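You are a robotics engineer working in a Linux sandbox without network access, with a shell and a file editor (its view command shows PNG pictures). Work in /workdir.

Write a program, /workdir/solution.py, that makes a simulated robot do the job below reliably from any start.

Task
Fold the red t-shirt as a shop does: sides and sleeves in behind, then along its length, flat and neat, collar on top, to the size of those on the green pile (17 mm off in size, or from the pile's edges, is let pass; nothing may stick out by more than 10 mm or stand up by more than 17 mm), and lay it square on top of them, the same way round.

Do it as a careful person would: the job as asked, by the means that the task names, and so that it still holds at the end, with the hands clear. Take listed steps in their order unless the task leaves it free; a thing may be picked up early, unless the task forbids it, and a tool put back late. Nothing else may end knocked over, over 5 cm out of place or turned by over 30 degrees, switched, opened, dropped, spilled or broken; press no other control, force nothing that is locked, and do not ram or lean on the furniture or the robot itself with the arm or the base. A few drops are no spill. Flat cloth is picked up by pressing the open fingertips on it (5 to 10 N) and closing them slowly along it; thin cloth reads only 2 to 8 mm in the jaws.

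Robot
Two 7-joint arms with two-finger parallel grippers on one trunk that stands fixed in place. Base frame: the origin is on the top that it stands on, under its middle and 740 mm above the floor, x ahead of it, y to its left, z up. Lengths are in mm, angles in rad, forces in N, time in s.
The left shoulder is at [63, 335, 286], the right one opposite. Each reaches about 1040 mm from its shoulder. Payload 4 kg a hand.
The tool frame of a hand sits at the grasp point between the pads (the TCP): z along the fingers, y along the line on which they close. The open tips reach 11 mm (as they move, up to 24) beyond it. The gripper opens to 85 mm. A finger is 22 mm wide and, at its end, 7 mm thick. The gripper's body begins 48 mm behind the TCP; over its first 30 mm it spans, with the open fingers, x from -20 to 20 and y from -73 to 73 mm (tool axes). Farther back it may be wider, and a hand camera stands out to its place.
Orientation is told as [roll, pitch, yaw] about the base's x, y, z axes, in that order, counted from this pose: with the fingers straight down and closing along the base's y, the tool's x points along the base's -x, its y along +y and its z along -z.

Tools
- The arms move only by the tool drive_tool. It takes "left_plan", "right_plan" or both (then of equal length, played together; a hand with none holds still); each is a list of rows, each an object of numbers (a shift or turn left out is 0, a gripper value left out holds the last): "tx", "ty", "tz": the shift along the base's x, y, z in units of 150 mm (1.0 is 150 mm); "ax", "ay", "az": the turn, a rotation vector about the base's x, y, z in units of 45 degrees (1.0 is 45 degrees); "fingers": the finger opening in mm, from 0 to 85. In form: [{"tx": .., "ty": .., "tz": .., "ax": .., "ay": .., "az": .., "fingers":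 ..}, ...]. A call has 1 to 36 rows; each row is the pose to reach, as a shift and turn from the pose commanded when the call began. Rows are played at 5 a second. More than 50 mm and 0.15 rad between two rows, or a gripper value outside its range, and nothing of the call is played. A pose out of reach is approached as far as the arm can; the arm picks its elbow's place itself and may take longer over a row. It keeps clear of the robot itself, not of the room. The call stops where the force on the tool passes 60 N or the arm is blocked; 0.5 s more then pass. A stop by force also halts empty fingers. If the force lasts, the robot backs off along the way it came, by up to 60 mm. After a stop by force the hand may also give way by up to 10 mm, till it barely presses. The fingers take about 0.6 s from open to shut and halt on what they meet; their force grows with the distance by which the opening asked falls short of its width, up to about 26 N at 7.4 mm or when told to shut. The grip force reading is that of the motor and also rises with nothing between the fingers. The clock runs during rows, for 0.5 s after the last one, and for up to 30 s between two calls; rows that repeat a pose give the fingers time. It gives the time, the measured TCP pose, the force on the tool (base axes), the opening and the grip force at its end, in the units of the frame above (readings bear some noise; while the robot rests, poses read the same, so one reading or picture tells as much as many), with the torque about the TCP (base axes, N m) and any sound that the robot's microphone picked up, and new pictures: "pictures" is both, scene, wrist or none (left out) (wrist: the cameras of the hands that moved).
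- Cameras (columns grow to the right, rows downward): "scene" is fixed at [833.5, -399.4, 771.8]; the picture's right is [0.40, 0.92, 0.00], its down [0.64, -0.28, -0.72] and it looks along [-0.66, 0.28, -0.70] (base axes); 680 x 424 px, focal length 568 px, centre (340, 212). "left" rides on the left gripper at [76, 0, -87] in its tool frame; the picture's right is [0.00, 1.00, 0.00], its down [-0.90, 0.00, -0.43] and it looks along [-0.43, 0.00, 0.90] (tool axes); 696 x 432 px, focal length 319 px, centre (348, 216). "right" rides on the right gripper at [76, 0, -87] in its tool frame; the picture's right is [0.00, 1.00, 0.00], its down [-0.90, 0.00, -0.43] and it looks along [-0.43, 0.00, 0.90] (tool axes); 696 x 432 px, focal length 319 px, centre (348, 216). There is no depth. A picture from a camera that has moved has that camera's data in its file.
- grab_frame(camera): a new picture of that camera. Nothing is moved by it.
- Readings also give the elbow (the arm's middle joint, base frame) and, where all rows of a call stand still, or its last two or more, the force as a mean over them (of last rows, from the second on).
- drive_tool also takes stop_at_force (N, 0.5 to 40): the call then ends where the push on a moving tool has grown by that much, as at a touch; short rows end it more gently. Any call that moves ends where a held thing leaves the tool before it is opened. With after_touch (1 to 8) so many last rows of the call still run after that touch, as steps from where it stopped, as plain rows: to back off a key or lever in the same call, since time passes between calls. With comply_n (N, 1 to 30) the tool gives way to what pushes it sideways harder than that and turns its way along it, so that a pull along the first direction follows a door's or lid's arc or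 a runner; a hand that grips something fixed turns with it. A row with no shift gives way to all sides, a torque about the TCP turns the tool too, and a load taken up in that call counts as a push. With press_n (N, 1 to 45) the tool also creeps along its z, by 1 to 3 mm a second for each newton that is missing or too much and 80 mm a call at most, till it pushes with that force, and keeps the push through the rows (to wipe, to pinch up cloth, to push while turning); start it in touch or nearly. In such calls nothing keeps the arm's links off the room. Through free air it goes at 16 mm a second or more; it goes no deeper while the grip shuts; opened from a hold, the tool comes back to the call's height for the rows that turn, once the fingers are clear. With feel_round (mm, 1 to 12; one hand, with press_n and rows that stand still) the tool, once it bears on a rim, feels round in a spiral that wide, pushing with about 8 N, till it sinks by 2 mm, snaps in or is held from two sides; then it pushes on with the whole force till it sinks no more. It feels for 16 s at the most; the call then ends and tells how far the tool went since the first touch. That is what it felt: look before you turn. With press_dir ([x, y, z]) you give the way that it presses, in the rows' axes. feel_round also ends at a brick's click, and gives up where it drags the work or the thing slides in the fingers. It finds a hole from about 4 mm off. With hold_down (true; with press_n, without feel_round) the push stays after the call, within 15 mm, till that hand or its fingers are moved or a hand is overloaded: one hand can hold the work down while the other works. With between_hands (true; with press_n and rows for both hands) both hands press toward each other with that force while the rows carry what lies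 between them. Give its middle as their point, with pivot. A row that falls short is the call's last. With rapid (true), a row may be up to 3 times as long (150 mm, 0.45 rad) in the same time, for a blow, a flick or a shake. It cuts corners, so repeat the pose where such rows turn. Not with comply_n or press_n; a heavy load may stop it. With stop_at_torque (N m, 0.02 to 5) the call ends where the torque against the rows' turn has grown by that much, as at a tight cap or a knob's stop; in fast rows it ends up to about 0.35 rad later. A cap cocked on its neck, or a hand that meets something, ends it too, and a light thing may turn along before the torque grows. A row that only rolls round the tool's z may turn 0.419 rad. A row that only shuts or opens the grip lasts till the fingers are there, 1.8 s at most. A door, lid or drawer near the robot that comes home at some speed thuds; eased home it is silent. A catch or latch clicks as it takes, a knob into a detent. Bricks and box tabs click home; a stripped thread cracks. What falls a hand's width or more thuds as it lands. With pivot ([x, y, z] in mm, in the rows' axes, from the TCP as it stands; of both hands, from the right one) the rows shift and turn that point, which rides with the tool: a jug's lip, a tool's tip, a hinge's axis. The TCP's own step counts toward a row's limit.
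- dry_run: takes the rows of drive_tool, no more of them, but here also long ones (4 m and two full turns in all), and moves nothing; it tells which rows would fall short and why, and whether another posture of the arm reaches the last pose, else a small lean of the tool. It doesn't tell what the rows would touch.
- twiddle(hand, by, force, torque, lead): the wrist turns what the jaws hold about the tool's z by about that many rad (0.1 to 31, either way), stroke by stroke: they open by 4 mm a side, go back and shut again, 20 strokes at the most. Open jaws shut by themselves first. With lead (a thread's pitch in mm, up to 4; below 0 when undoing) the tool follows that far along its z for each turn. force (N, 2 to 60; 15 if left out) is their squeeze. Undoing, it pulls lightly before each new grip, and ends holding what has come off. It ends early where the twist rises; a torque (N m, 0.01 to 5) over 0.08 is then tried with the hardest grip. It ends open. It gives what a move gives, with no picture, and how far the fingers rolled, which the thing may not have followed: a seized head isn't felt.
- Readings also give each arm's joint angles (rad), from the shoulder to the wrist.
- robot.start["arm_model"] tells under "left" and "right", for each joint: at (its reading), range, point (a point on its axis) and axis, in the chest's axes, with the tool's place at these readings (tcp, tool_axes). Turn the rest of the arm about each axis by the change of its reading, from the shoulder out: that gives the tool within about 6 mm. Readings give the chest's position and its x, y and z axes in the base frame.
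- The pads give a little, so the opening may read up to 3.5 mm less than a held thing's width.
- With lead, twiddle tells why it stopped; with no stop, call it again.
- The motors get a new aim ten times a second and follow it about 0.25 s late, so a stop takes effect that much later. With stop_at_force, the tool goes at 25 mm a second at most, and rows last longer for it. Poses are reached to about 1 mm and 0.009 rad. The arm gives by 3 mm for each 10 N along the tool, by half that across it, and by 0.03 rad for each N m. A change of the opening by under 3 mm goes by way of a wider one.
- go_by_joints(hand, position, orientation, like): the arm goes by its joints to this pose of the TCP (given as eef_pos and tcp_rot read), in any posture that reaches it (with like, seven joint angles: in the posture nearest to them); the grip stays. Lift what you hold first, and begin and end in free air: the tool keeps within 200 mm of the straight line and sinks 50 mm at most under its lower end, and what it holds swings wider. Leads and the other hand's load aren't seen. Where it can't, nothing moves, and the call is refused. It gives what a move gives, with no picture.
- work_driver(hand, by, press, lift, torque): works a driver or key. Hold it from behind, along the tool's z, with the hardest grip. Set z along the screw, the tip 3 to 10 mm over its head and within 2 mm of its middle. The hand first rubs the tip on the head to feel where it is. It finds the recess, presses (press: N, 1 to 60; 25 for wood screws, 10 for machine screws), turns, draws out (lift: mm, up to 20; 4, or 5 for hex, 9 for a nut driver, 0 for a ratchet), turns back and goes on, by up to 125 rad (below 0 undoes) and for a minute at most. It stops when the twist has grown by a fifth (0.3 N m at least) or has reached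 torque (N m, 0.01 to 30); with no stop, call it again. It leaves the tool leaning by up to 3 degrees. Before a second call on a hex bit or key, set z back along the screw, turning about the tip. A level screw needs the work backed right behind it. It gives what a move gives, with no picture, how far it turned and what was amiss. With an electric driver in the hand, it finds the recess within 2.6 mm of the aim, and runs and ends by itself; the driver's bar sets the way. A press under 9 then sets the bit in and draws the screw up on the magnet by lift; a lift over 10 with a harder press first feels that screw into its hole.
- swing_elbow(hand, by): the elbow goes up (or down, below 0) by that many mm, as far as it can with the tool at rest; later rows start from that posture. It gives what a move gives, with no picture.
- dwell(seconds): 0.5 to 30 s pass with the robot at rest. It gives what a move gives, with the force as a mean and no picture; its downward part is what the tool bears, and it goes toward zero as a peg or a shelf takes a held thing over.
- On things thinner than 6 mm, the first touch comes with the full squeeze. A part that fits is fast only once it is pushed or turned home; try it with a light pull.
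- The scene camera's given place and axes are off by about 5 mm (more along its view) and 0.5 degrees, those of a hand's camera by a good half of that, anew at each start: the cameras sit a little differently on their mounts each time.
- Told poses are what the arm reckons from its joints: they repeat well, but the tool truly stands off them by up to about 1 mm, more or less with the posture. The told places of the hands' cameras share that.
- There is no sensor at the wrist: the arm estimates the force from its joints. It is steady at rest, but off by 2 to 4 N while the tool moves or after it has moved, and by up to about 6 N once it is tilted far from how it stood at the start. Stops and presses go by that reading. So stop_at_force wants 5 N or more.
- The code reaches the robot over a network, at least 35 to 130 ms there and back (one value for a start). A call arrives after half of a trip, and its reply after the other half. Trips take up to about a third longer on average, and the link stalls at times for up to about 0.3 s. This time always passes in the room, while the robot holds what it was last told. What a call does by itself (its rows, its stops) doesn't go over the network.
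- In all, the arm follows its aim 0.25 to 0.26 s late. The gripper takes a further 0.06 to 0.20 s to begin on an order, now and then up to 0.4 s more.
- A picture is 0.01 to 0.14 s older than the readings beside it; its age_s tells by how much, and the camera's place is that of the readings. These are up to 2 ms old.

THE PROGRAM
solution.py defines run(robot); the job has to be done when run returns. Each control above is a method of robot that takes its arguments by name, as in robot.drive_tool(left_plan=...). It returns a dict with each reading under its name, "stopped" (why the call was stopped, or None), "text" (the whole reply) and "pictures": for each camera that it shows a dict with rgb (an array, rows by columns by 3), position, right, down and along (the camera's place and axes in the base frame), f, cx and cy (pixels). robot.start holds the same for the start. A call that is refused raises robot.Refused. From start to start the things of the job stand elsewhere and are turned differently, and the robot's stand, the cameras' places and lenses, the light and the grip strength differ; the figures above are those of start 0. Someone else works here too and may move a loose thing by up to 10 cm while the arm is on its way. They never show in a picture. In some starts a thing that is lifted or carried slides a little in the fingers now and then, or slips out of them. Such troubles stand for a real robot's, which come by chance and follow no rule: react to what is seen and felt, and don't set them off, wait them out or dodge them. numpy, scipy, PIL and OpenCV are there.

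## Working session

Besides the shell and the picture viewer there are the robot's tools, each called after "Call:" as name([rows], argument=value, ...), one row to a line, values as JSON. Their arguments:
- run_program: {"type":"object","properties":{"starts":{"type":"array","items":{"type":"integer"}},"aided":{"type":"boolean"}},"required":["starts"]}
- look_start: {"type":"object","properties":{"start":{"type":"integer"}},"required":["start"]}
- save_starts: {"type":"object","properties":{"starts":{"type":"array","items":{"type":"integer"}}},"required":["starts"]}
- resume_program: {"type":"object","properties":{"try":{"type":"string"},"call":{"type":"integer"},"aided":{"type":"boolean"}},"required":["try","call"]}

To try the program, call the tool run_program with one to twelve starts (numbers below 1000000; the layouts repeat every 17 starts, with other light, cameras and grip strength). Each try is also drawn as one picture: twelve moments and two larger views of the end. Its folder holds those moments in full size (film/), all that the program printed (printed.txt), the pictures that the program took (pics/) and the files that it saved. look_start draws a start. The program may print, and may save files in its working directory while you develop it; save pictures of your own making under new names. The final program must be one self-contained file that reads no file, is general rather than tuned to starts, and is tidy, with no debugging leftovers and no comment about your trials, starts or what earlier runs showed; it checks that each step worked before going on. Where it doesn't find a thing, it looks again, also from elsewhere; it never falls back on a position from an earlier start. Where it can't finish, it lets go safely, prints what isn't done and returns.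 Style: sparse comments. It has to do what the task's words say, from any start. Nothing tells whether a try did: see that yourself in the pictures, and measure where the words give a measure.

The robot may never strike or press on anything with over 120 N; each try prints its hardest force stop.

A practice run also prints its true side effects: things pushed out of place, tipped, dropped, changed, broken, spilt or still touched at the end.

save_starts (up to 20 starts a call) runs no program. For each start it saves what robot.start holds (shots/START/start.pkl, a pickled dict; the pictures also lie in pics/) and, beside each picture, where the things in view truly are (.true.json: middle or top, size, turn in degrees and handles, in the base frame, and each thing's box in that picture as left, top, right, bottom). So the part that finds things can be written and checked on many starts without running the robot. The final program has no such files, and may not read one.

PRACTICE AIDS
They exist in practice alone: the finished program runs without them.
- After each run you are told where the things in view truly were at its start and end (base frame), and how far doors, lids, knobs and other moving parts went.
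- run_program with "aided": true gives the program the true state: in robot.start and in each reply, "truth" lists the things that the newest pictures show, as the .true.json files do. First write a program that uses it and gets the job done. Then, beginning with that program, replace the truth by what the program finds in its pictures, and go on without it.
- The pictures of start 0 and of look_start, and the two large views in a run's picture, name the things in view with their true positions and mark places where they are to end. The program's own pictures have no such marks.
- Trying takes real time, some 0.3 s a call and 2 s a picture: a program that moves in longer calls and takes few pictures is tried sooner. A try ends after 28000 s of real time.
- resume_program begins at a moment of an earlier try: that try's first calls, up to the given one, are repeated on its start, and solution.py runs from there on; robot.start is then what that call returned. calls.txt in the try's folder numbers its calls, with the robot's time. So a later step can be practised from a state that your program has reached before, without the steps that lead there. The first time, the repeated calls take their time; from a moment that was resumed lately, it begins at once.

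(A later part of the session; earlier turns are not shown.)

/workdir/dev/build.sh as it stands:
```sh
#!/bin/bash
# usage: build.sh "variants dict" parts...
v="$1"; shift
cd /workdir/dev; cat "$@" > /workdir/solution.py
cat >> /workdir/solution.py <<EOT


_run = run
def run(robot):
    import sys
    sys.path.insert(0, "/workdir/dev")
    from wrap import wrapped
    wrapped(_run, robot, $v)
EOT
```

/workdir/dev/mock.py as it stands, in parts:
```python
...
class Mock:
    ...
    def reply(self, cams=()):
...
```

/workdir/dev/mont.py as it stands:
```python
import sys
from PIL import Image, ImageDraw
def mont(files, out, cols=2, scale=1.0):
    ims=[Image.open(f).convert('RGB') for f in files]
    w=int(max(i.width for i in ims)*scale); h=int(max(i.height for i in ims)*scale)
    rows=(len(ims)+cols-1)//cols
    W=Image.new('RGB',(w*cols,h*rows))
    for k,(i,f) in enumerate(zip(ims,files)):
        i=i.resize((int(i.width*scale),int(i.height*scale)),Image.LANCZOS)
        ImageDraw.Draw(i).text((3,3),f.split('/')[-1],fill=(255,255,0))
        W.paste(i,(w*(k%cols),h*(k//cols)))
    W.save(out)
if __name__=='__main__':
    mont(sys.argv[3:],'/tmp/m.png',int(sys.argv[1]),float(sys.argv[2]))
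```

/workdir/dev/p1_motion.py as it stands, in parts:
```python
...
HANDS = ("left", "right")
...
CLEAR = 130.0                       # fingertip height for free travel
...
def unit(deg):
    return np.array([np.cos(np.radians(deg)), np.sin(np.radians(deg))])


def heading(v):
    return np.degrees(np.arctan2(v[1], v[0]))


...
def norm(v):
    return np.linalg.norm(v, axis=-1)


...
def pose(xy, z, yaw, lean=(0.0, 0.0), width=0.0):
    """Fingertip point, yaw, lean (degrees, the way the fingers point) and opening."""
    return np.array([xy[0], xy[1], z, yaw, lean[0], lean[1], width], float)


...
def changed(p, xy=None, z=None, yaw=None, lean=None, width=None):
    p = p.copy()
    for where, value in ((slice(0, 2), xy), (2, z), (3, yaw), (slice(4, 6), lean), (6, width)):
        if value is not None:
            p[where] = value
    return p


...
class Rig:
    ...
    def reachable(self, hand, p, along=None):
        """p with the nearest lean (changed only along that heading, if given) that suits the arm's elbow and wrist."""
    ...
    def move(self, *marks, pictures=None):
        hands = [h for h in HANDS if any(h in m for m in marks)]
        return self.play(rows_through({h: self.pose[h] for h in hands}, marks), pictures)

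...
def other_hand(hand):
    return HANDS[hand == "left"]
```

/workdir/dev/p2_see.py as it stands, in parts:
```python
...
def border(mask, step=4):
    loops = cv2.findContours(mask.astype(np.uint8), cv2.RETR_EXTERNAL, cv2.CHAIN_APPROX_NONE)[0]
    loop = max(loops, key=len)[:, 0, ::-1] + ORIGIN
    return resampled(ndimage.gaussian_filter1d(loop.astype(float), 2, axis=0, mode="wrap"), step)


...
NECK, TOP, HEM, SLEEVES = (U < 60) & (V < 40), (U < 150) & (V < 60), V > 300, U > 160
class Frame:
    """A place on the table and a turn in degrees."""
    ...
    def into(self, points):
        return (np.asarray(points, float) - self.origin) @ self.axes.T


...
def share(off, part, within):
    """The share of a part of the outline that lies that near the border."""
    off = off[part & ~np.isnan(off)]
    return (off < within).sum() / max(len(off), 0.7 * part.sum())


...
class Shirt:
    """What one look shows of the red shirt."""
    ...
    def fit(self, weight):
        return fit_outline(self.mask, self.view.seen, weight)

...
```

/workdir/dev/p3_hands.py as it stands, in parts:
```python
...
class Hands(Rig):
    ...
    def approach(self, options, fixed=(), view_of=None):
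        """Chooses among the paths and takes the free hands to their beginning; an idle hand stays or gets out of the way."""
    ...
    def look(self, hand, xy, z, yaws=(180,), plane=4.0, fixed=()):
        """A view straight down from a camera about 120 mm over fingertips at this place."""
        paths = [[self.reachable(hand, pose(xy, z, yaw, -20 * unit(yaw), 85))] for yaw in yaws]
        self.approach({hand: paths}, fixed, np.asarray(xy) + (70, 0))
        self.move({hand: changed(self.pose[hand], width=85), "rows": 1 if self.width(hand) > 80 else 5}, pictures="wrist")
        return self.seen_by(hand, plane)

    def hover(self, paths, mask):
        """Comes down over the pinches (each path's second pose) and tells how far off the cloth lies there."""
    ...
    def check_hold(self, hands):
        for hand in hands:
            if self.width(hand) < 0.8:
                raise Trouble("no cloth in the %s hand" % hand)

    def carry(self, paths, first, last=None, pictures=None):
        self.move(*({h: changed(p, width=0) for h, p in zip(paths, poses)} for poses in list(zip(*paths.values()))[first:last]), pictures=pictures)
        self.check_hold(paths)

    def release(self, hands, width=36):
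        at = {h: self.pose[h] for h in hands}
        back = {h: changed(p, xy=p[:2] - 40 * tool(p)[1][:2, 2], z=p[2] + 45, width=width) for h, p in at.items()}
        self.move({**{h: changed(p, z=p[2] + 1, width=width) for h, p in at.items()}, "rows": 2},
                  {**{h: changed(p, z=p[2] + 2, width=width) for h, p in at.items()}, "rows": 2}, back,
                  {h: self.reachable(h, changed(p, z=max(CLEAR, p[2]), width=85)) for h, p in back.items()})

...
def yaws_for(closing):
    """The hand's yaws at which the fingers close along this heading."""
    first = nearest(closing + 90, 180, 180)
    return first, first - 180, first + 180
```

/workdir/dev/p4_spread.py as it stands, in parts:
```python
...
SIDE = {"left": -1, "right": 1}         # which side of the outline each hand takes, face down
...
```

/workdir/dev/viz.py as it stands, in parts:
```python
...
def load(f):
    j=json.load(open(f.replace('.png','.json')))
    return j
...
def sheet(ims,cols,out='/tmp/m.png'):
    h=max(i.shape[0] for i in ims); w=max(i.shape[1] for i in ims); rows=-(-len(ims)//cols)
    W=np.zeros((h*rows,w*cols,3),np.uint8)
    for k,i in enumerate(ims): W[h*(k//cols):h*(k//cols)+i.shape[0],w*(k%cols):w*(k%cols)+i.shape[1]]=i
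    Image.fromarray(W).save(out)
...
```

```bash
cd /workdir/runs/011_start26/pics; python /workdir/dev/mont.py 2 1 094_left.png 087_scene.png 088_left.png 088_right.png 089_left.png 089_right.png 090_left.png 090_right.png; cat /workdir/dev/viz.py; cat 094_left.json
```

```text
import json, sys, numpy as np, cv2
from PIL import Image
sys.path.insert(0,'/workdir')
def load(f):
    j=json.load(open(f.replace('.png','.json')))
    return j
def pic(f):
    j=load(f); p={k:np.array(j[k]) if isinstance(j[k],list) else j[k] for k in j}
    p['rgb']=np.array(Image.open(f).convert('RGB')); return p
def top(f, z=3, box=(60,560,-480,80), scale=2, grid=50):
    """top view: up = +x, left = +y"""
    p=pic(f)
    xs=np.arange(box[1],box[0],-1/scale); ys=np.arange(box[3],box[2],-1/scale)
    x,y=np.meshgrid(xs,ys,indexing='ij')
    v=np.stack([x,y,np.full(x.shape,z)],-1)-p['position']; d=np.maximum(v@p['along'],1e-3)
    u=(p['cx']+p['f']*(v@p['right'])/d-.5).astype(np.float32); w=(p['cy']+p['f']*(v@p['down'])/d-.5).astype(np.float32)
    im=cv2.remap(p['rgb'],u,w,cv2.INTER_CUBIC).copy()
    px=lambda q:(int(round((box[3]-q[1])*scale)),int(round((box[1]-q[0])*scale)))
    if grid:
        for gx in range(-100,700,grid):
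            for gy in range(-700,600,grid):
                cv2.drawMarker(im,px((gx,gy)),(0,255,255),cv2.MARKER_CROSS,5,1)
        for gx in range(-100,700,100): cv2.putText(im,str(gx),(2,px((gx,0))[1]),0,.4,(0,0,255),1)
        for gy in range(-700,600,100): cv2.putText(im,str(gy),(px((0,gy))[0]-12,im.shape[0]-3),0,.4,(0,0,255),1)
    cv2.putText(im,f.split('runs/')[-1].replace('/pics',''),(2,12),0,.4,(255,255,0),1)
    return im,px
def sheet(ims,cols,out='/tmp/m.png'):
    h=max(i.shape[0] for i in ims); w=max(i.shape[1] for i in ims); rows=-(-len(ims)//cols)
    W=np.zeros((h*rows,w*cols,3),np.uint8)
    for k,i in enumerate(ims): W[h*(k//cols):h*(k//cols)+i.shape[0],w*(k%cols):w*(k%cols)+i.shape[1]]=i
    Image.fromarray(W).save(out)
if __name__=='__main__':
    cols,scale=int(sys.argv[1]),float(sys.argv[2])
    sheet([top(f,scale=scale)[0] for f in sys.argv[3:]],cols)
{"position": [298.2, 224.2, 381.5], "right": [0.005, -1.0, -0.0022], "down": [-0.9956, -0.0052, 0.0939], "along": [-0.0939, 0.0017, -0.9956], "f": 318.8, "cx": 348.0, "cy": 216.0, "age_s": 0.094}
```

View /tmp/m.png

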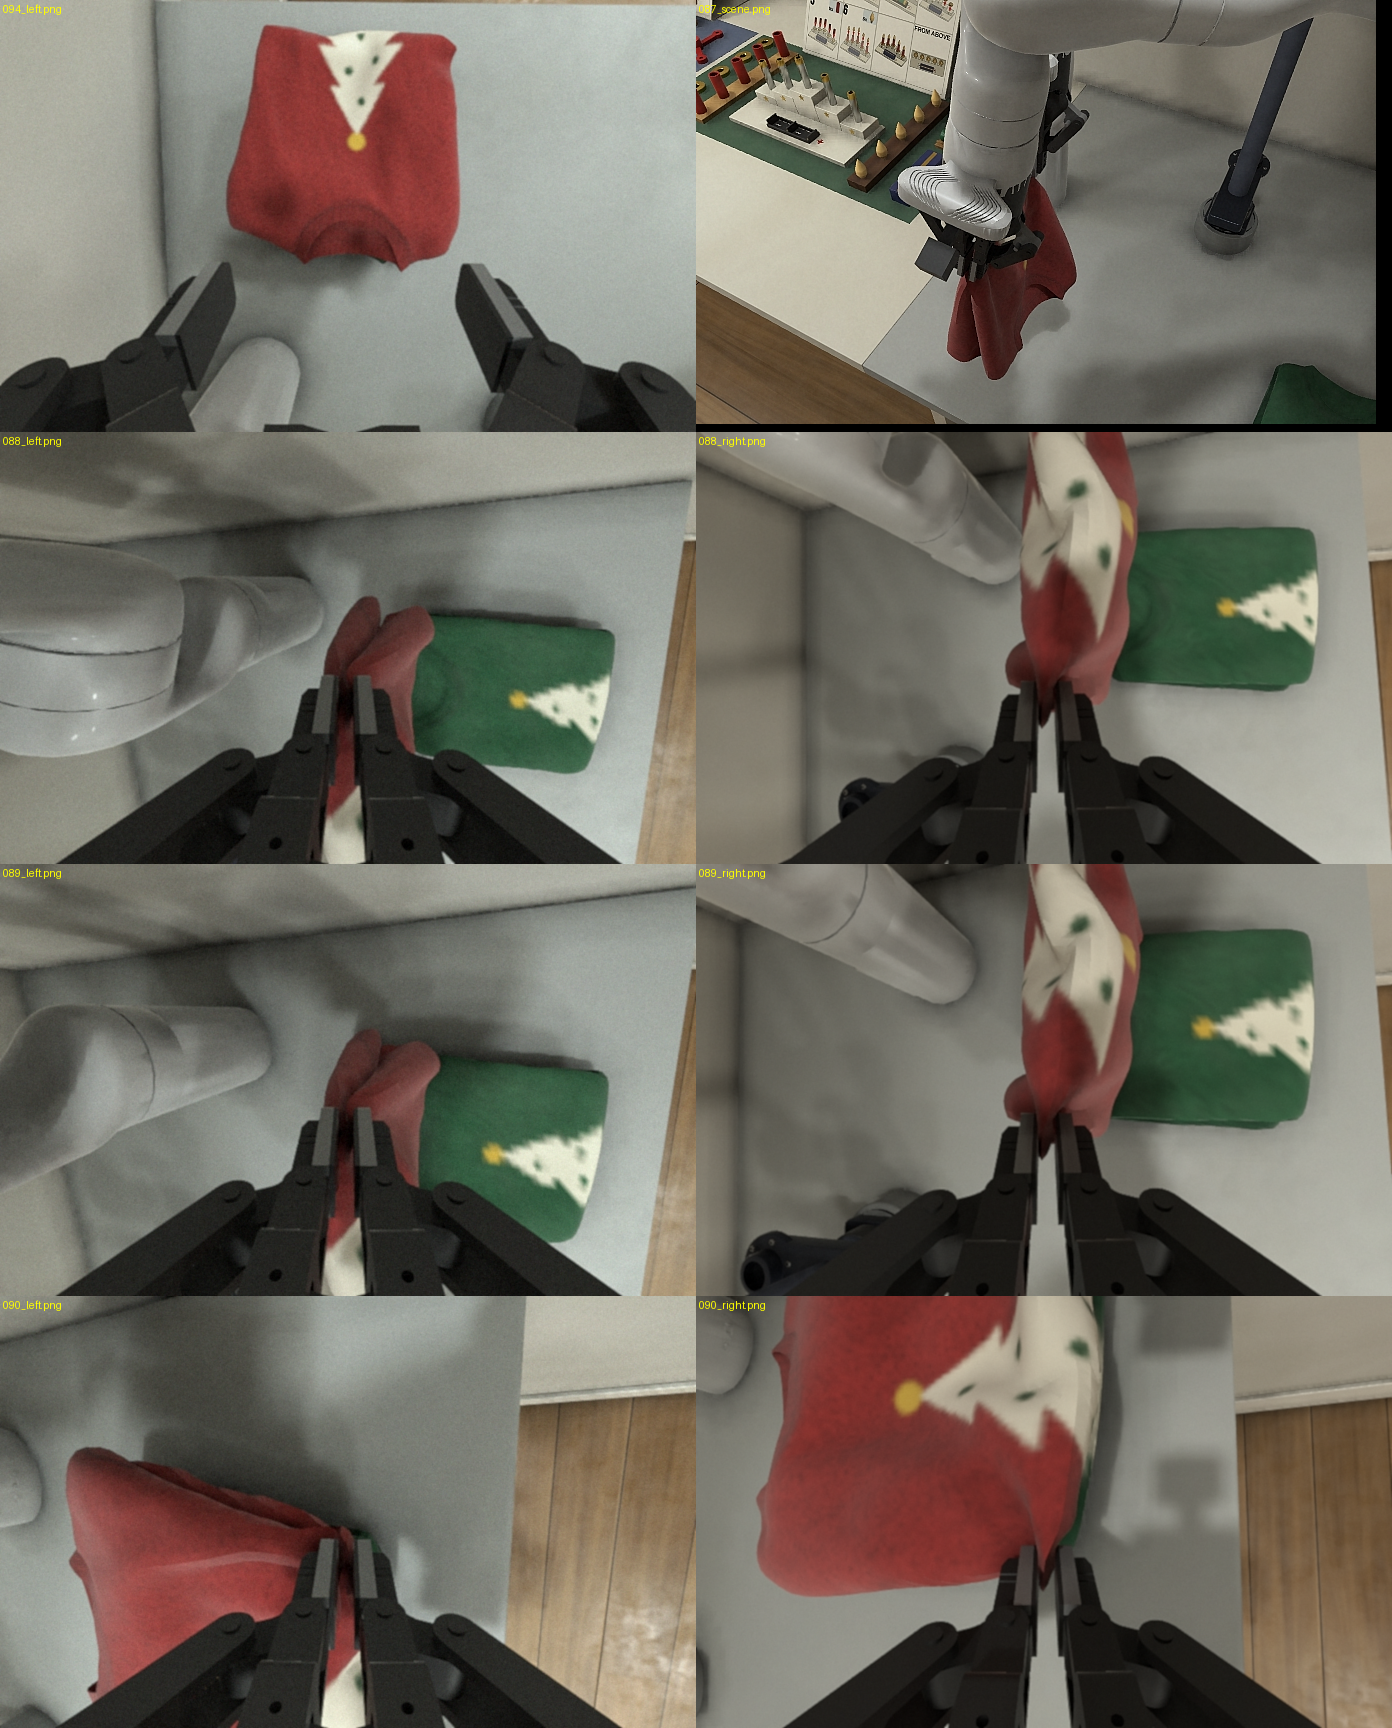

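```bash
cd /workdir/dev; cat > onpile.py <<'E'
import sys, viz, cv2, numpy as np
def draw(f,c,yaw,z=58,scale=2):
    im,px=viz.top(f,z=z,box=(c[0]-170,c[0]+170,c[1]-170,c[1]+170),scale=scale,grid=0)
    a=np.radians(yaw); u=np.array([np.cos(a),np.sin(a)]); v=np.array([-u[1],u[0]])
    for m,col in ((0,(0,255,0)),(17,(255,255,0))):
        pts=[px(np.array(c)+u*i*(94.5+m)+v*j*(114.5+m)) for i,j in ((1,1),(1,-1),(-1,-1),(-1,1))]
        cv2.polylines(im,[np.array(pts)],True,col,1)
    return im
if __name__=='__main__':
    c=(float(sys.argv[1]),float(sys.argv[2])); viz.sheet([draw(f,c,float(sys.argv[3])) for f in sys.argv[4:]],2)
E
python onpile.py 324 226 85 ../runs/011_start26/pics/094_left.png; cat ../runs/011_start26/pics/094_left.true.json 2>/dev/null; ls ../runs/011_start26
```

```text
calls.txt
film
film.png
log.txt
pics
printed.txt
solution.py
```

View /tmp/m.png

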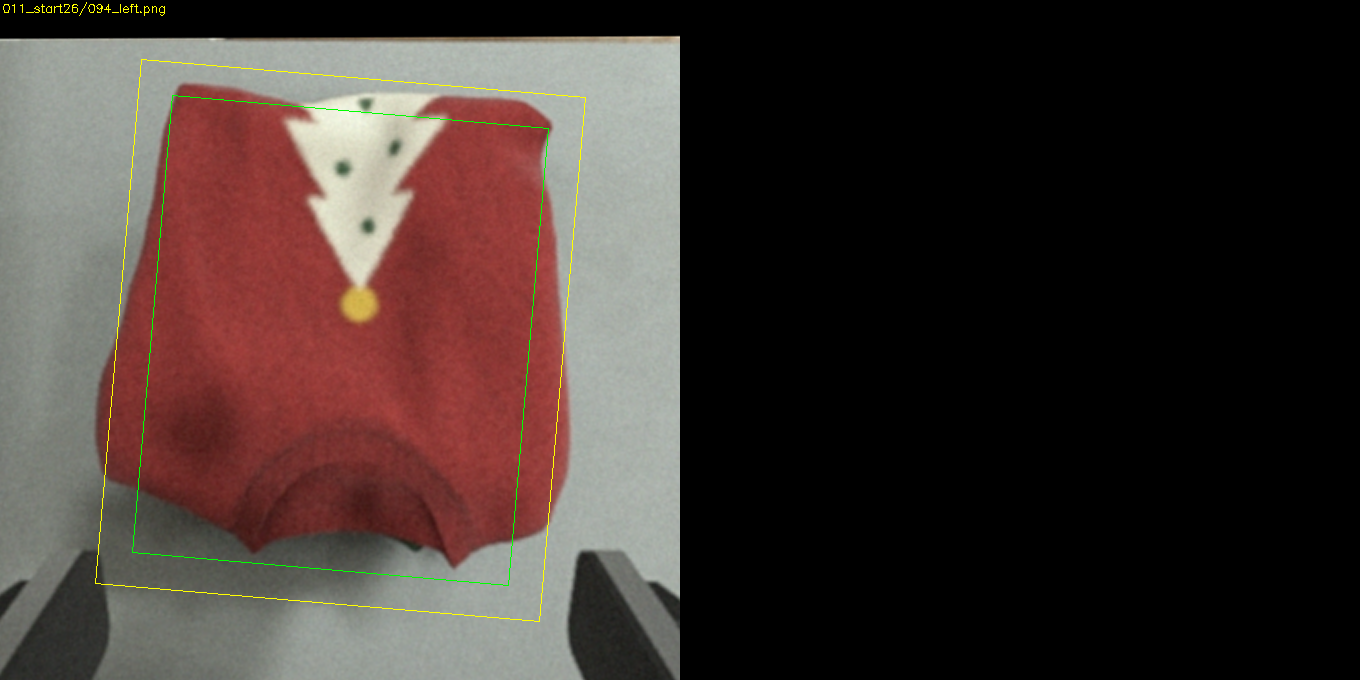

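```bash
cd /workdir/runs; tail -22 008_start19/log.txt | cut -c1-200; ls 008_start19/pics/*.png | tail -4; f=$(ls 008_start19/pics/*right.png | tail -1); g=$(ls 008_start26/pics/*right.png | tail -1); h=$(ls 008_start20/pics/*right.png | tail -1); python ../dev/viz.py 3 1 $f $g $h; cat ../dev/surveys.py
```

```text
#60 go_by t273.8 r869 | l [121, -67, 154] F[2, 1, 1] w85.1/0
#61 go_by t285.0 r876 | r [392, -3, 154] F[0, 0, -1] w85.1/0
#62 drive t286.2 r879 | l [121, -67, 79] F[1, 2, 1] w39.6/0 | r [391, -3, 79] F[1, -1, -2] w40.9/0 pics:right,left
drift {'left': array([0., 2.]), 'right': array([-1.,  7.])}
#63 drive t287.6 r883 | l [121, -65, 24] F[2, 2, 6] w40.0/1 | r [391, 5, 25] F[0, -1, 2] w40.9/1
      T [[199, -444, 2], [481, -352, 18], [489, -6, 7], [66, -140, 9]] neck [243.0, 14.0, 2.0] top 24.0 open 0.97 {}
#64 drive t290.2 r895 | l [121, -66, 26] F[0, -1, 2] w3.2/24 | r [391, 5, 27] F[1, 0, 0] w3.2/24
      T [[198, -430, 2], [480, -336, 18], [490, 7, 8], [59, -129, 9]] neck [239.0, 17.0, 3.0] top 24.0 open 0.94 {}
#65 drive t298.6 r935 | l [491, -394, 399] F[0, 1, 2] w3.2/23 | r [227, -474, 404] F[1, 0, -2] w3.2/23 pics:scene
      T [[508, -374, 7], [220, -471, 17], [182, -448, 318], [535, -364, 316]] neck [376.0, -481.0, 362.0] top 400.0 open 0.17 {}
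#66 drive t303.4 r956 | l [389, 0, 34] F[0, 0, 2] w3.2/24 | r [120, -72, 33] F[0, 0, -1] w3.2/24
      T [[512, -359, -3], [214, -426, 3], [93, -144, 2], [449, -45, 1]] neck [262.0, -70.0, 13.0] top 50.0 open 0.87 {}
#67 drive t306.5 r969 | l [384, 16, 152] F[0, 2, 2] w85.1/0 | r [115, -56, 152] F[1, 0, -2] w85.1/0
      T [[512, -359, -3], [214, -426, 3], [93, -144, 2], [449, -45, 1]] neck [244.0, 12.0, 2.0] top 30.0 open 0.95 {}
== did ['ends', 'ends', 'hem', 'shoulders', 'shoulders']
approach clear 63 {'right': array([ 1.2, -0.3,  0. ,  1.5,  0.3,  1.8, -1. ]), 'left': array([ 0.3,  0.4,  0. ,  1.3, -0. ,  1.5,  0.2])}
#68 go_by t309.8 r971 | r [231, -191, 532] F[1, 0, -2] w85.1/0
#69 go_by t315.4 r975 | l [520, 189, 324] F[0, 0, -1] w85.1/0
#70 drive t316.4 r977 | r [231, -191, 532] F[1, -1, -2] w85.1/0 pics:right
approach clear 76 {'right': array([ 1. , -0.3,  0. ,  2.1,  0.3,  1.2, -1.1])}
#71 go_by t319.2 r979 | r [262, -190, 323] F[1, -1, 1] w85.1/0
#72 drive t320.1 r980 | r [262, -190, 323] F[1, -1, 1] w85.1/0 pics:right
008_start19/pics/087_right.png
008_start19/pics/090_scene.png
008_start19/pics/096_right.png
008_start19/pics/098_right.png
import sys,glob,json,re; sys.path.insert(0,'/workdir/dev')
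from viz import *
def surveys(d):
    return [f for f in sorted(glob.glob(d+'/pics/*right.png')) if load(f)['position'][2]>590 and abs(load(f)['position'][1]+190)<8 and load(f)['along'][2]<-.97]
def steps(d):
    out=[];last=None
    for l in open(d+'/log.txt'):
        if l.startswith('== did'): out.append(l.split("'")[-2])
        elif l.startswith('== trouble'): out.append('trouble')
    return out
if __name__=='__main__':
    ims=[]
    for d in sys.argv[2:]:
        sv,st=surveys(d),steps(d); print(d,len(sv),st)
        for k,s in enumerate(st):
            if s==sys.argv[1] and k+1<len(sv): ims.append(top(sv[k+1],scale=.6,grid=0,box=(0,570,-500,100))[0])
    sheet(ims,4)
```

View /tmp/m.png

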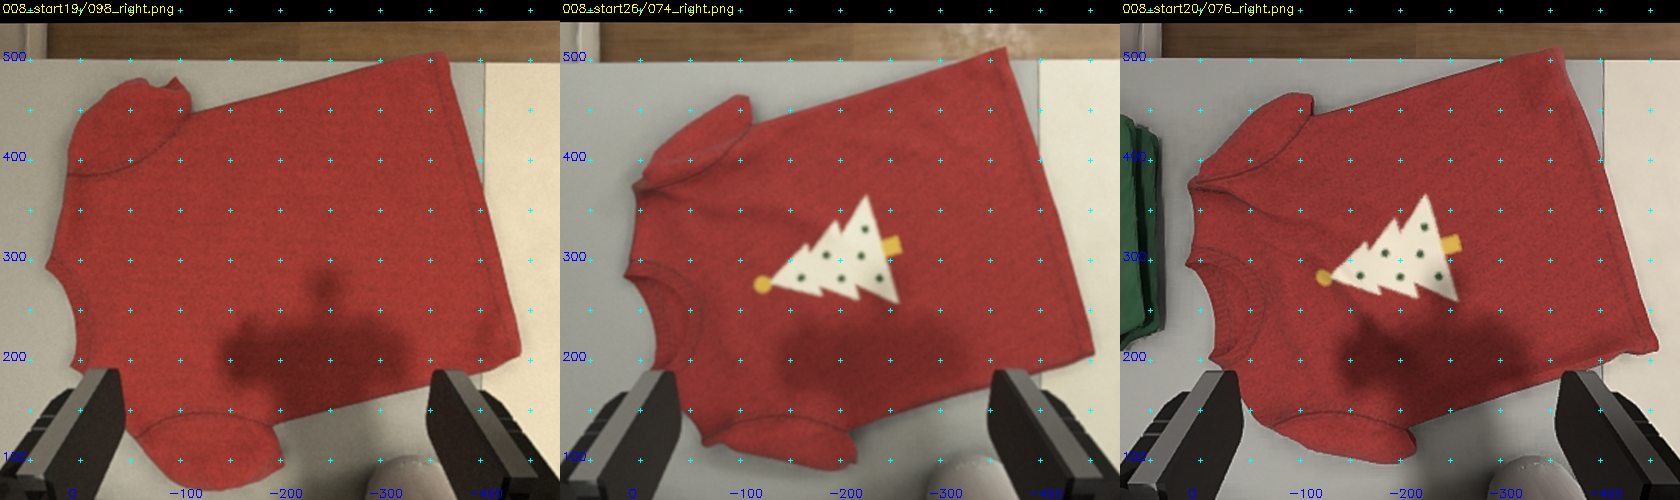

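```bash
cd /workdir/runs; python ../dev/surveys.py hem 008_start*; grep -n "== did" -A4 008_start19/log.txt | cut -c1-150 | grep -A3 "hem'\]"
```

```text
008_start17 5 ['ends', 'shoulders', 'trouble', 'shoulders']
008_start18 7 ['ends', 'hem', 'hem', 'ends', 'hem', 'shoulders', 'shoulders']
008_start19 6 ['ends', 'ends', 'hem', 'shoulders', 'shoulders']
008_start20 5 ['ends', 'hem', 'shoulders', 'shoulders']
008_start21 5 ['ends', 'ends', 'shoulders', 'shoulders']
008_start22 4 ['ends', 'shoulders', 'shoulders']
008_start23 7 ['ends', 'ends', 'trouble', 'ends', 'shoulders', 'shoulders']
008_start24 7 ['ends', 'ends', 'ends', 'ends', 'shoulders', 'shoulders']
008_start25 4 ['ends', 'shoulders', 'shoulders']
008_start26 5 ['ends', 'hem', 'shoulders', 'shoulders']
008_start27 7 ['ends', 'shoulders', 'trouble', 'trouble', 'trouble', 'trouble', 'trouble']
008_start28 5 ['ends', 'ends', 'shoulders', 'shoulders']
88:== did ['ends', 'ends', 'hem']
89-approach clear 63 {'right': array([ 1.2, -0.3,  0. ,  1.5,  0.3,  1.8, -1. ]), 'left': array([ 0.3,  0.4,  0. ,  1.3, -0. ,  1.5,  0.2])}
90-#46 go_by t199.4 r731 | l [520, 190, 324] F[0, 0, 2] w85.1/0
91-#47 go_by t204.0 r734 | r [230, -191, 532] F[0, -1, -1] w84.8/0
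```

View /tmp/m.png

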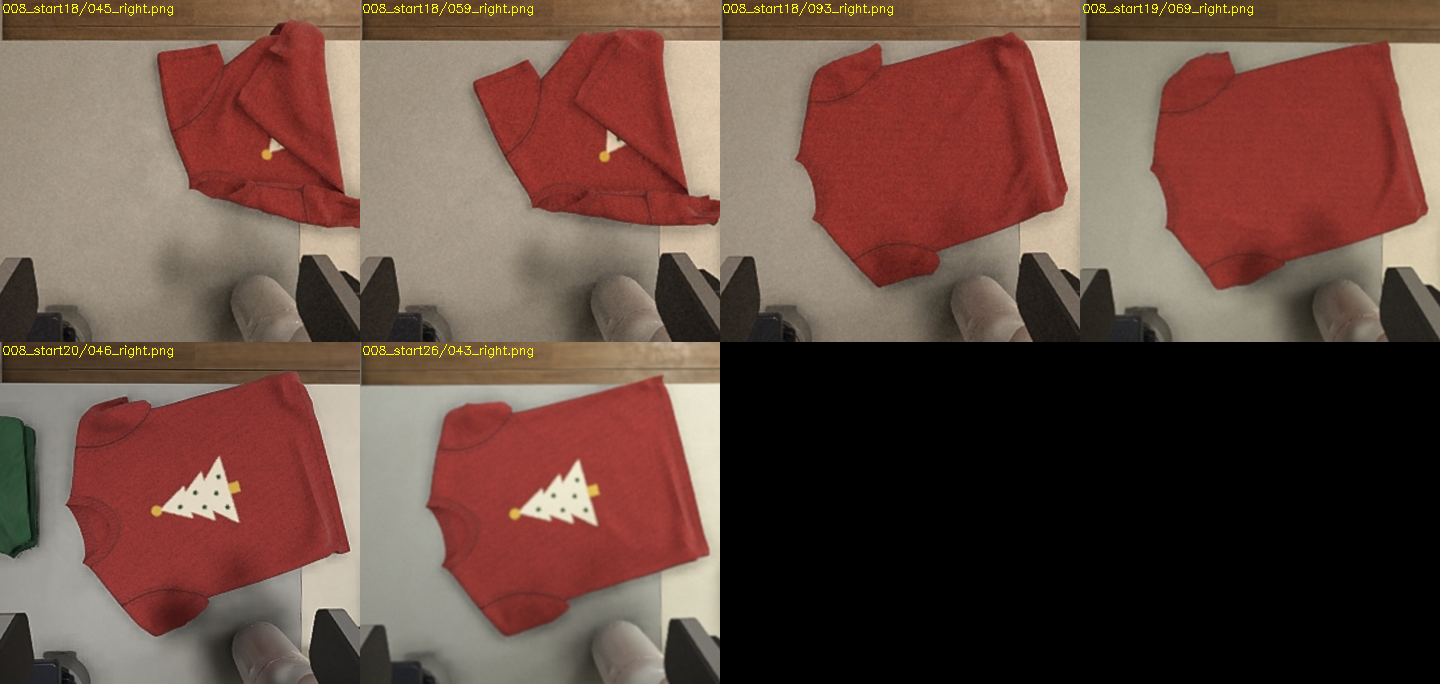

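```bash
cd /workdir/dev; cat > p9_exp.py <<'E'


class Exp(Spreader):
    def grasp(self, paths, mask, follow=True):
        offs = self.hover(paths, mask)
        moved = {h: [changed(p, xy=p[:2] + offs[h] * (follow or k < 4)) for k, p in enumerate(path)] for h, path in paths.items()}
        self.move({h: changed(p[1], z=p[1][2] + 12) for h, p in moved.items()}, {h: changed(p[1], z=p[1][2] - 1) for h, p in moved.items()})
        self.move({**{h: changed(p[2], z=p[2][2] + 1) for h, p in moved.items()}, "rows": 6}, {**{h: changed(p[2], z=p[2][2] + 2) for h, p in moved.items()}, "rows": 2})
        self.check_hold(paths)
        return moved

    def turning_over(self, pins, way, z0=0, z1=16, width=44, lean=25, apart=0):
        options = {}
        for hand, (a, b) in pins.items():
            options[hand] = []
            radius = norm(b - a) / 2
            out = apart * unit(heading(pins[other_hand(hand)][0] - a))
            for yaw in yaws_for(heading(way)):
                path = [self.reachable(hand, pose(a - way * width / 2, z, yaw, out, width), yaw) for z in (CLEAR, z0)]
                path.append(changed(path[1], xy=a, width=0))
                for t in (-0.75, -0.4, 0, 0.4, 0.75, 1):
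                    z = (z0 + z1 + t * (z1 - z0)) / 2 + radius * (1 - abs(t) ** 1.5)
                    path.append(self.reachable(hand, pose((a + b) / 2 + t * (b - a) / 2, z, yaw, out - lean * (t + 1) / 2 * way)))
                options[hand].append(path)
        return options

    def flat_frame(self, shirt):
        frame, off = shirt.fit(1.0 * (~SLEEVES & (V < 390)) + 0.01)
        print("frame", frame.origin, frame.turn, share(off, ~SLEEVES, 8))
        return frame

    def fold_side(self, shirt, frame, s, half):
        way = -s * frame.axes[0]
        pts = frame.into(border(shirt.mask, 2)[0]) * (s, 1)
        top = pts[np.argmax(pts[:, 0] - 0.6 * pts[:, 1])]
        hem = pts[np.argmax(pts[:, 0] + pts[:, 1])]
        pins = {}
        for hand, v in (("left", top[1] + 18), ("right", hem[1] - 16)):
            u = pts[np.abs(pts[:, 1] - v) < 8][:, 0].max() - 30
            pins[hand] = frame.out((s * u, v)), frame.out((s * (2 * half - u + 8), v))
            print(hand, "pin", u, v)
        paths = self.grasp(self.approach(self.turning_over(pins, way)), shirt.mask)
        self.carry(paths, 3, pictures="both")
        self.release(HANDS, 30)

    def fold_length(self, shirt, frame):
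        pts = frame.into(border(shirt.mask, 2)[0])
        print("strip", pts.min(0), pts.max(0))
        top = pts[:, 1].min()
        ends = pts[pts[:, 1] > pts[:, 1].max() - 50]
        body = pts[(pts[:, 1] > top + 40) & (pts[:, 1] < top + 120)]
        pins = {}
        for hand in HANDS:
            s = SIDE[hand]
            u = (s * ends[:, 0]).max() - 16
            v = ends[np.abs(s * ends[:, 0] - u) < 8][:, 1].max() - 30
            pins[hand] = frame.out((s * u, v)), frame.out((s * ((s * body[:, 0]).max() - 16), 2 * (top + 224) - v + 14))
            print(hand, "pin", u, v, frame.into(pins[hand][1]))
        paths = self.grasp(self.approach(self.turning_over(pins, -frame.axes[1], z0=2, z1=26, apart=7)), shirt.mask)
        self.carry(paths, 3, pictures="both")
        self.release(HANDS, 30)

    def stack(self, shirt, frame, pile):
        pts = frame.into(border(shirt.mask, 2)[0])
        print("packet", pts.min(0), pts.max(0))
        top, bottom = pts[:, 1].min(), pts[:, 1].max()
        body = pts[(pts[:, 1] > top + 40) & (pts[:, 1] < top + 100)]
        width, v = 60, top + self.var.get("tab", 62)
        spots = {h: frame.out((-SIDE[h] * ((-SIDE[h] * body[:, 0]).max() - 15), v)) for h in HANDS}
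        span, mid = norm(spots["left"] - spots["right"]), (spots["left"] + spots["right"]) / 2
        hang = bottom - v
        a0, a1 = frame.turn, pile.turn - 180
        f, w = pile.axes[1], frame.axes[1]
        end = pile.out((0, 112 - hang))
        side, fw = 10, 20
        stations = [(mid + 20 * w, 50, a0, 0, 0), (mid + 110 * w, hang - 20, a0, 0, 0), (mid + 130 * w, hang + 70, a0, 0, 0), ((310, 10), hang + 75, (a0 + a1) / 2, 0, .5),
                    (end + (hang - 12) * f, hang + 75, a1, 0, 1), (end + (hang - 12) * f, hang + 36, a1, 0, 1), (end + 0.65 * hang * f, 42 + 0.8 * hang, a1, 0, 1),
                    (end + 0.3 * hang * f, 50 + 0.42 * hang, a1, 0, 1), (end + 12 * f, 80, a1, 0, 1), (end, 62, a1, 0, 1)]
        options = {}
        for h in HANDS:
            options[h] = []
            for yaw in yaws_for(frame.turn + 90):
                ap = 7 * SIDE[h]
                path = [self.reachable(h, pose(spots[h] - w * width / 2, z, yaw, ap * unit(a0), width=width), yaw) for z in (CLEAR, 3)]
                path.append(changed(path[1], xy=spots[h], width=0))
                path += [self.reachable(h, pose(c - SIDE[h] * span / 2 * unit(a), z, yaw + a - a0, -lean * f + (ap + k * side) * unit(a))) for c, z, a, lean, k in stations]
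                options[h].append(path)
        paths = self.grasp(self.approach(options), shirt.mask, False)
        print(paths["left"][-1], paths["right"][-1])
        self.carry(paths, 3, 6, pictures="both")
        self.carry(paths, 6, 9, pictures="both")
        self.carry(paths, 9, pictures="both")
        self.release(HANDS, 40)


def run(robot):
    g = Exp(robot)
    g.var = robot.var
    see = lambda z: Shirt(g.look("right", (235, -210), 380, plane=z))
    steps = g.var.get("steps", "fnls")
    shirt = see(5)
    frame = Frame(*g.var["frame"]) if "frame" in g.var else g.flat_frame(shirt)
    if "f" in steps:
        g.fold_side(shirt, frame, -1, 92)
        shirt = see(5)
    if "n" in steps:
        g.fold_side(shirt, frame, 1, 92)
        shirt = see(8)
    if "l" in steps:
        g.fold_length(shirt, frame)
        shirt = see(12)
    if "s" in steps:
        g.look("left", (260, 200), 280)
        t = [t for t in g.reply["truth"] if t["name"].startswith("folded")]
        t = max(t, key=lambda t: t["centre"][2])
        print(t)
        pile = Frame(t["centre"][:2], t["yaw"] + 180)
        g.stack(shirt, frame, pile)
        g.look("left", pile.origin - (60, 0), 280)
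E
./build.sh "{}" p1_motion.py p2_see.py p3_hands.py p4_spread.py p9_exp.py
```

```text
(no output)
```

Call:
resume_program(try="008_start19", call=48, aided=true)

```text
start 19: the program ran to its end; ended at 263 s after 22 calls; force stops 0; side effects: none; picture: runs/012_start19/film.png
truly, at the start (base frame, mm): red t-shirt middle [228.0, -146.0, 26.0], its own corners (two of the hem, then the upper outer ends) [[209.0, -142.0, 1.0], [251.0, -194.0, 1.0], [277.0, -227.0, 5.0], [152.0, -82.0, 1.0]], the middle of its top edge [244.0, -260.0, 1.0], 24% lying open; folded t-shirt middle [314.0, 271.0, 31.0], turned 80.0 degrees; folded t-shirt middle [304.0, 273.0, 10.0], turned 77.0 degrees
truly, at the end (base frame, mm): red t-shirt middle [292.0, -226.0, 8.0], its own corners (two of the hem, then the upper outer ends) [[411.0, -430.0, 22.0], [271.0, -451.0, 15.0], [172.0, -128.0, 26.0], [314.0, -122.0, 13.0]], the middle of its top edge [239.0, -36.0, 2.0], 56% lying open; folded t-shirt middle [314.0, 271.0, 31.0], turned 80.0 degrees; folded t-shirt middle [304.0, 273.0, 10.0], turned 77.0 degrees
elf.approach(self.turning_over(pins, -frame.axes[1], z0=2, z1=26, apart=7)), shirt.mask)
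                       ~~~~~~~~~~~~~^^^^^^^^^^^^^^^^^^^^^^^^^^^^^^^^^^^^^^^^^^^^^^^^^^^^^^^^^^^^^^^
  File "solution.py", line 569, in approach
    raise Trouble("out of reach")
<run_path>.Trouble: out of reach
```

```bash
cd /workdir/runs/012_start19; cut -c1-170 log.txt | head -70; ls pics/*.png | tr '\n' ' '; cat > /workdir/dev/tops.py <<'E'
import sys,glob; sys.path.insert(0,'/workdir/dev')
from viz import *
def downs(d,zmin=380):
    return [f for f in sorted(glob.glob(d+'/pics/*t.png')) if load(f)['position'][2]>zmin and load(f)['along'][2]<-.97 and '000_' not in f]
if __name__=='__main__':
    cols,scale=int(sys.argv[1]),float(sys.argv[2])
    sheet([top(f,z=8,scale=scale,box=(40,540,-500,40) if load(f)['position'][1]<0 else (100,540,-20,450))[0] for d in sys.argv[3:] for f in downs(d)],cols)
E
python /workdir/dev/tops.py 3 1 /workdir/runs/012_start19
```

```text
approach clear 75 {'right': array([ 1.1, -0.4,  0. ,  1.9,  0.3,  1.5, -1.1])}
#1 go_by t206.8 r1 | r [226, -210, 403] F[3, 1, 0] w84.8/0
#2 drive t207.6 r3 | r [226, -209, 403] F[2, 0, 0] w84.8/0 pics:right
frame [240.6 -31.7] 195.83141767675002 0.6737967914438503
left pin 170.5504734721788 89.429245191029
right pin 121.04857172307621 417.6476772262498
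approach clear 32 {'left': array([ 0.6,  0.8, -0.4,  1.3,  0.3,  1.1,  0.3]), 'right': array([-0.2,  0.5,  0. ,  1.8, -0. ,  0.9, -1.1])}
#3 go_by t211.9 r8 | l [450, -66, 153] F[0, 0, 1] w85.1/0
      T [[503, -402, 2], [224, -463, 2], [143, -170, 1], [446, -93, 2]] neck [238.0, -35.0, 2.0] top 27.0 open 0.91 {}
#4 go_by t215.8 r11 | r [492, -395, 153] F[0, 0, 0] w84.8/0
#5 drive t217.0 r13 | l [450, -66, 79] F[1, 2, 1] w44.8/0 | r [492, -395, 78] F[1, 0, 0] w43.9/0 pics:right,left
drift {'left': array([2., 2.]), 'right': array([ 3., -2.])}
#6 drive t218.4 r16 | l [452, -64, 24] F[2, 2, 4] w44.8/0 | r [496, -396, 24] F[0, -1, 4] w43.9/1
      T [[504, -402, 1], [224, -463, 2], [143, -170, 1], [448, -96, 1]] neck [238.0, -35.0, 2.0] top 27.0 open 0.91 {}
#7 drive t220.6 r28 | l [432, -69, 27] F[2, 1, 3] w3.2/24 | r [475, -402, 27] F[2, 1, 1] w3.2/24
      T [[478, -409, 3], [227, -463, 2], [143, -170, 1], [447, -96, 1]] neck [239.0, -35.0, 2.0] top 27.0 open 0.89 {}
#8 drive t222.6 r41 | l [278, -112, 38] F[1, 1, 1] w2.9/24 | r [418, -419, 38] F[2, 0, 0] w3.2/25 pics:scene,right,left
      T [[429, -423, 17], [227, -463, 2], [143, -170, 1], [305, -134, 17]] neck [239.0, -35.0, 2.0] top 39.0 open 0.71 {}
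#9 drive t225.4 r52 | l [261, -116, 153] F[2, 1, 2] w85.1/0 | r [403, -424, 152] F[0, -1, -2] w85.1/0
      T [[410, -430, 21], [227, -463, 2], [143, -170, 1], [315, -122, 13]] neck [239.0, -35.0, 2.0] top 38.0 open 0.72 {}
approach clear 77 {'right': array([ 1.1, -0.4,  0. ,  1.9,  0.3,  1.5, -1.1]), 'left': array([ 0.3,  0.4,  0. ,  1.3, -0. ,  1.5,  0.2])}
#10 go_by t228.9 r54 | l [520, 190, 324] F[0, 0, 0] w85.1/0
#11 go_by t235.2 r58 | r [227, -209, 403] F[1, 0, -2] w85.1/0
#12 drive t236.0 r60 | r [227, -209, 403] F[1, 0, -2] w85.1/0 pics:right
left pin 144.7091448193819 68.57538661839878
right pin 122.04889383820014 406.4305831409688
approach clear 20 {'left': array([ 1.1,  0.6, -0.5,  1.6,  0.4,  1. , -0.5]), 'right': array([-0.7,  0. ,  0. ,  2.4, -0. ,  0.7, -0.5])}
#13 go_by t242.9 r65 | r [213, -463, 154] F[3, -1, 0] w85.1/0
#14 go_by t246.0 r66 | l [99, -143, 154] F[2, 1, -1] w85.1/0
#15 drive t247.2 r68 | l [98, -143, 79] F[1, 1, 2] w44.5/0 | r [215, -469, 78] F[1, 0, 0] w44.5/0 pics:right,left
drift {'left': array([-3.,  1.]), 'right': array([-2., -3.])}
#16 drive t248.6 r71 | l [96, -143, 25] F[1, -2, 6] w44.8/1 | r [213, -471, 24] F[2, 1, 8] w45.2/2
      T [[410, -430, 21], [226, -465, 2], [143, -170, 1], [315, -122, 13]] neck [239.0, -35.0, 2.0] top 38.0 open 0.72 {}
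#17 drive t250.8 r82 | l [116, -137, 27] F[-1, 0, 4] w3.6/25 | r [233, -466, 27] F[-2, -2, 6] w2.9/25
      T [[410, -430, 22], [229, -454, 1], [145, -168, 1], [314, -122, 13]] neck [238.0, -36.0, 2.0] top 38.0 open 0.7 {}
#18 drive t252.8 r95 | l [220, -107, 38] F[-1, 1, 2] w3.6/25 | r [292, -442, 38] F[0, -1, -1] w2.9/25 pics:scene,right,left
      T [[410, -430, 21], [276, -445, 9], [172, -125, 22], [314, -122, 13]] neck [239.0, -36.0, 2.0] top 38.0 open 0.56 {}
#19 drive t256.1 r108 | l [237, -102, 152] F[0, 0, -1] w85.1/0 | r [309, -438, 152] F[0, 1, -2] w85.1/0
      T [[411, -430, 22], [271, -451, 15], [172, -128, 26], [314, -122, 13]] neck [239.0, -36.0, 2.0] top 38.0 open 0.56 {}
approach clear 77 {'right': array([ 1.1, -0.4,  0. ,  1.9,  0.3,  1.5, -1.1]), 'left': array([ 0.3,  0.4,  0. ,  1.3, -0. ,  1.5,  0.2])}
#20 go_by t259.1 r110 | l [520, 190, 325] F[1, 1, 0] w85.1/0
#21 go_by t262.1 r112 | r [226, -209, 403] F[1, 0, -1] w85.1/0
#22 drive t262.9 r113 | r [226, -209, 402] F[2, -1, -1] w85.1/0 pics:right
strip [-98.2  -0.6] [106.  439.8]
left pin 78.53879446974547 407.52421905999813 [-77.8  53.3]
right pin 77.08069151415678 401.6917709626784 [90.  59.1]
approach clear -1000000000 {}
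Traceback (most recent call last):
  File "/workdir/dev/wrap.py", line 41, in wrapped
    run(Logged(robot, variants.get(s, {})))
    ~~~^^^^^^^^^^^^^^^^^^^^^^^^^^^^^^^^^^^^
  File "solution.py", line 877, in run
    g.fold_length(shirt, frame)
    ~~~~~~~~~~~~~^^^^^^^^^^^^^^
  File "solution.py", line 826, in fold_length
    paths = self.grasp(self.approach(self.turning_over(pins, -frame.axes[1], z0=2, z1=26, apart=7)), shirt.mask)
                       ~~~~~~~~~~~~~^^^^^^^^^^^^^^^^^^^^^^^^^^^^^^^^^^^^^^^^^^^^^^^^^^^^^^^^^^^^^^^
  File "solution.py", line 569, in approach
    raise Trouble("out of reach")
<run_path>.Trouble: out of reach
pics/070_right.png pics/073_right.png pics/077_left.png pics/077_right.png pics/080_left.png pics/080_right.png pics/080_scene.png pics/085_right.png pics/088_left.png pics/088_right.png pics/092_left.png pics/092_right.png pics/092_scene.png pics/096_right.png 
```

View /tmp/m.png

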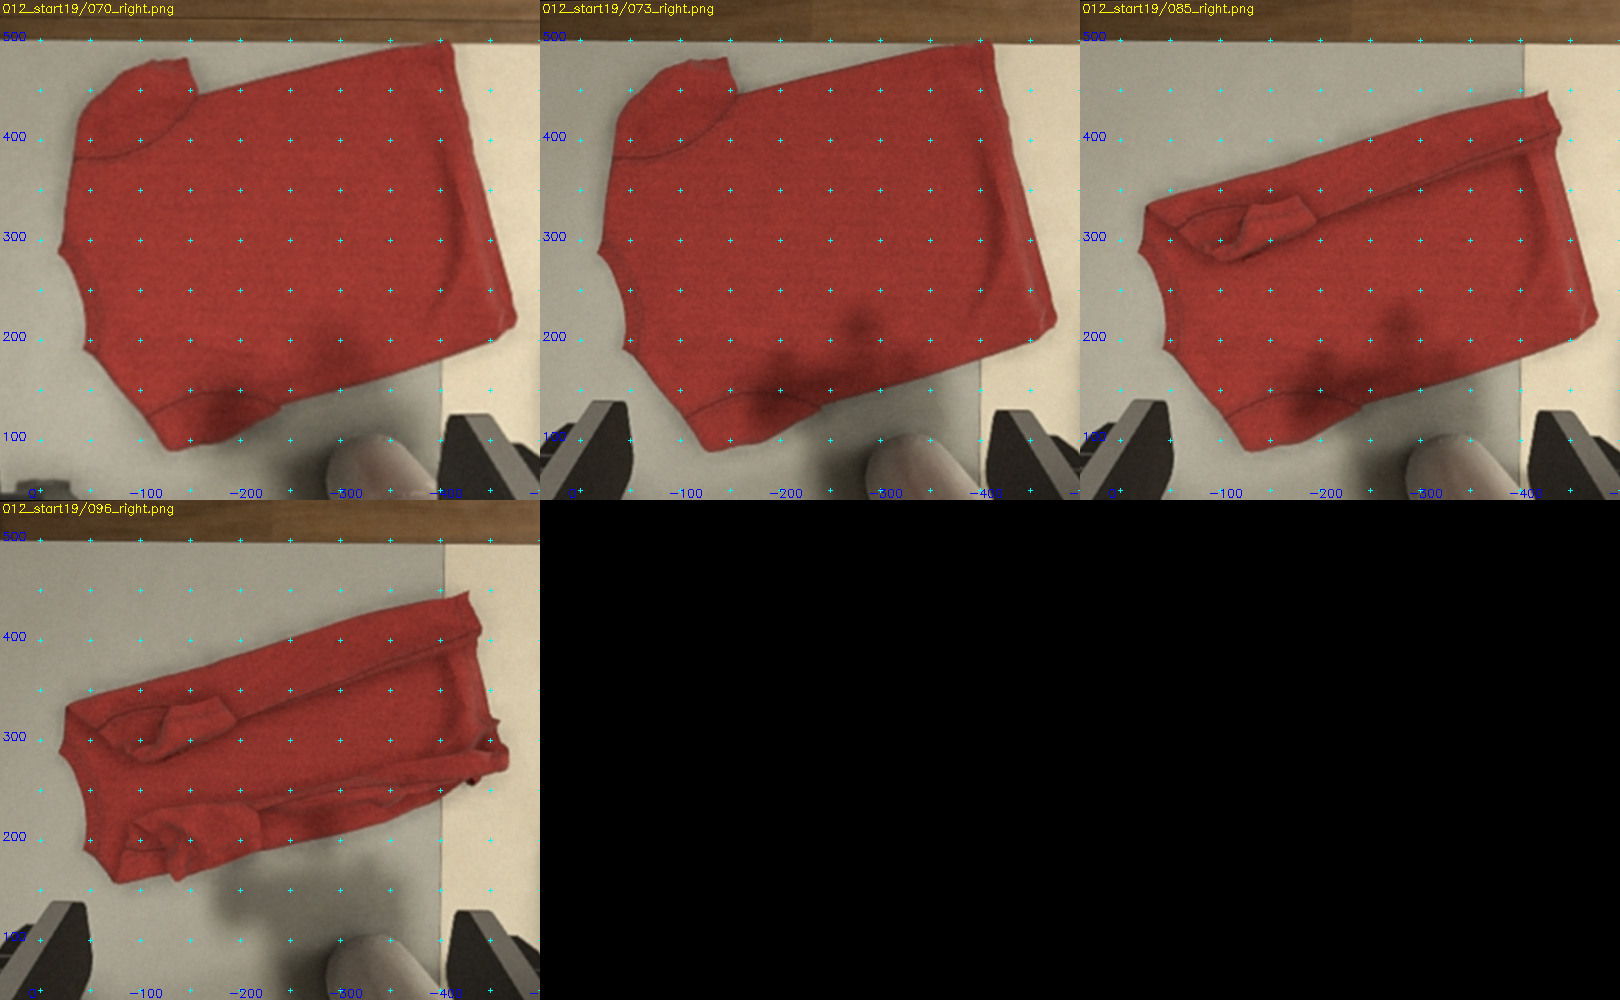

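```bash
cd /workdir/runs/012_start19/pics; python /workdir/dev/mont.py 3 0.8 088_left.png 088_right.png 080_right.png 092_left.png 092_right.png 092_scene.png
```

```text
(no output)
```

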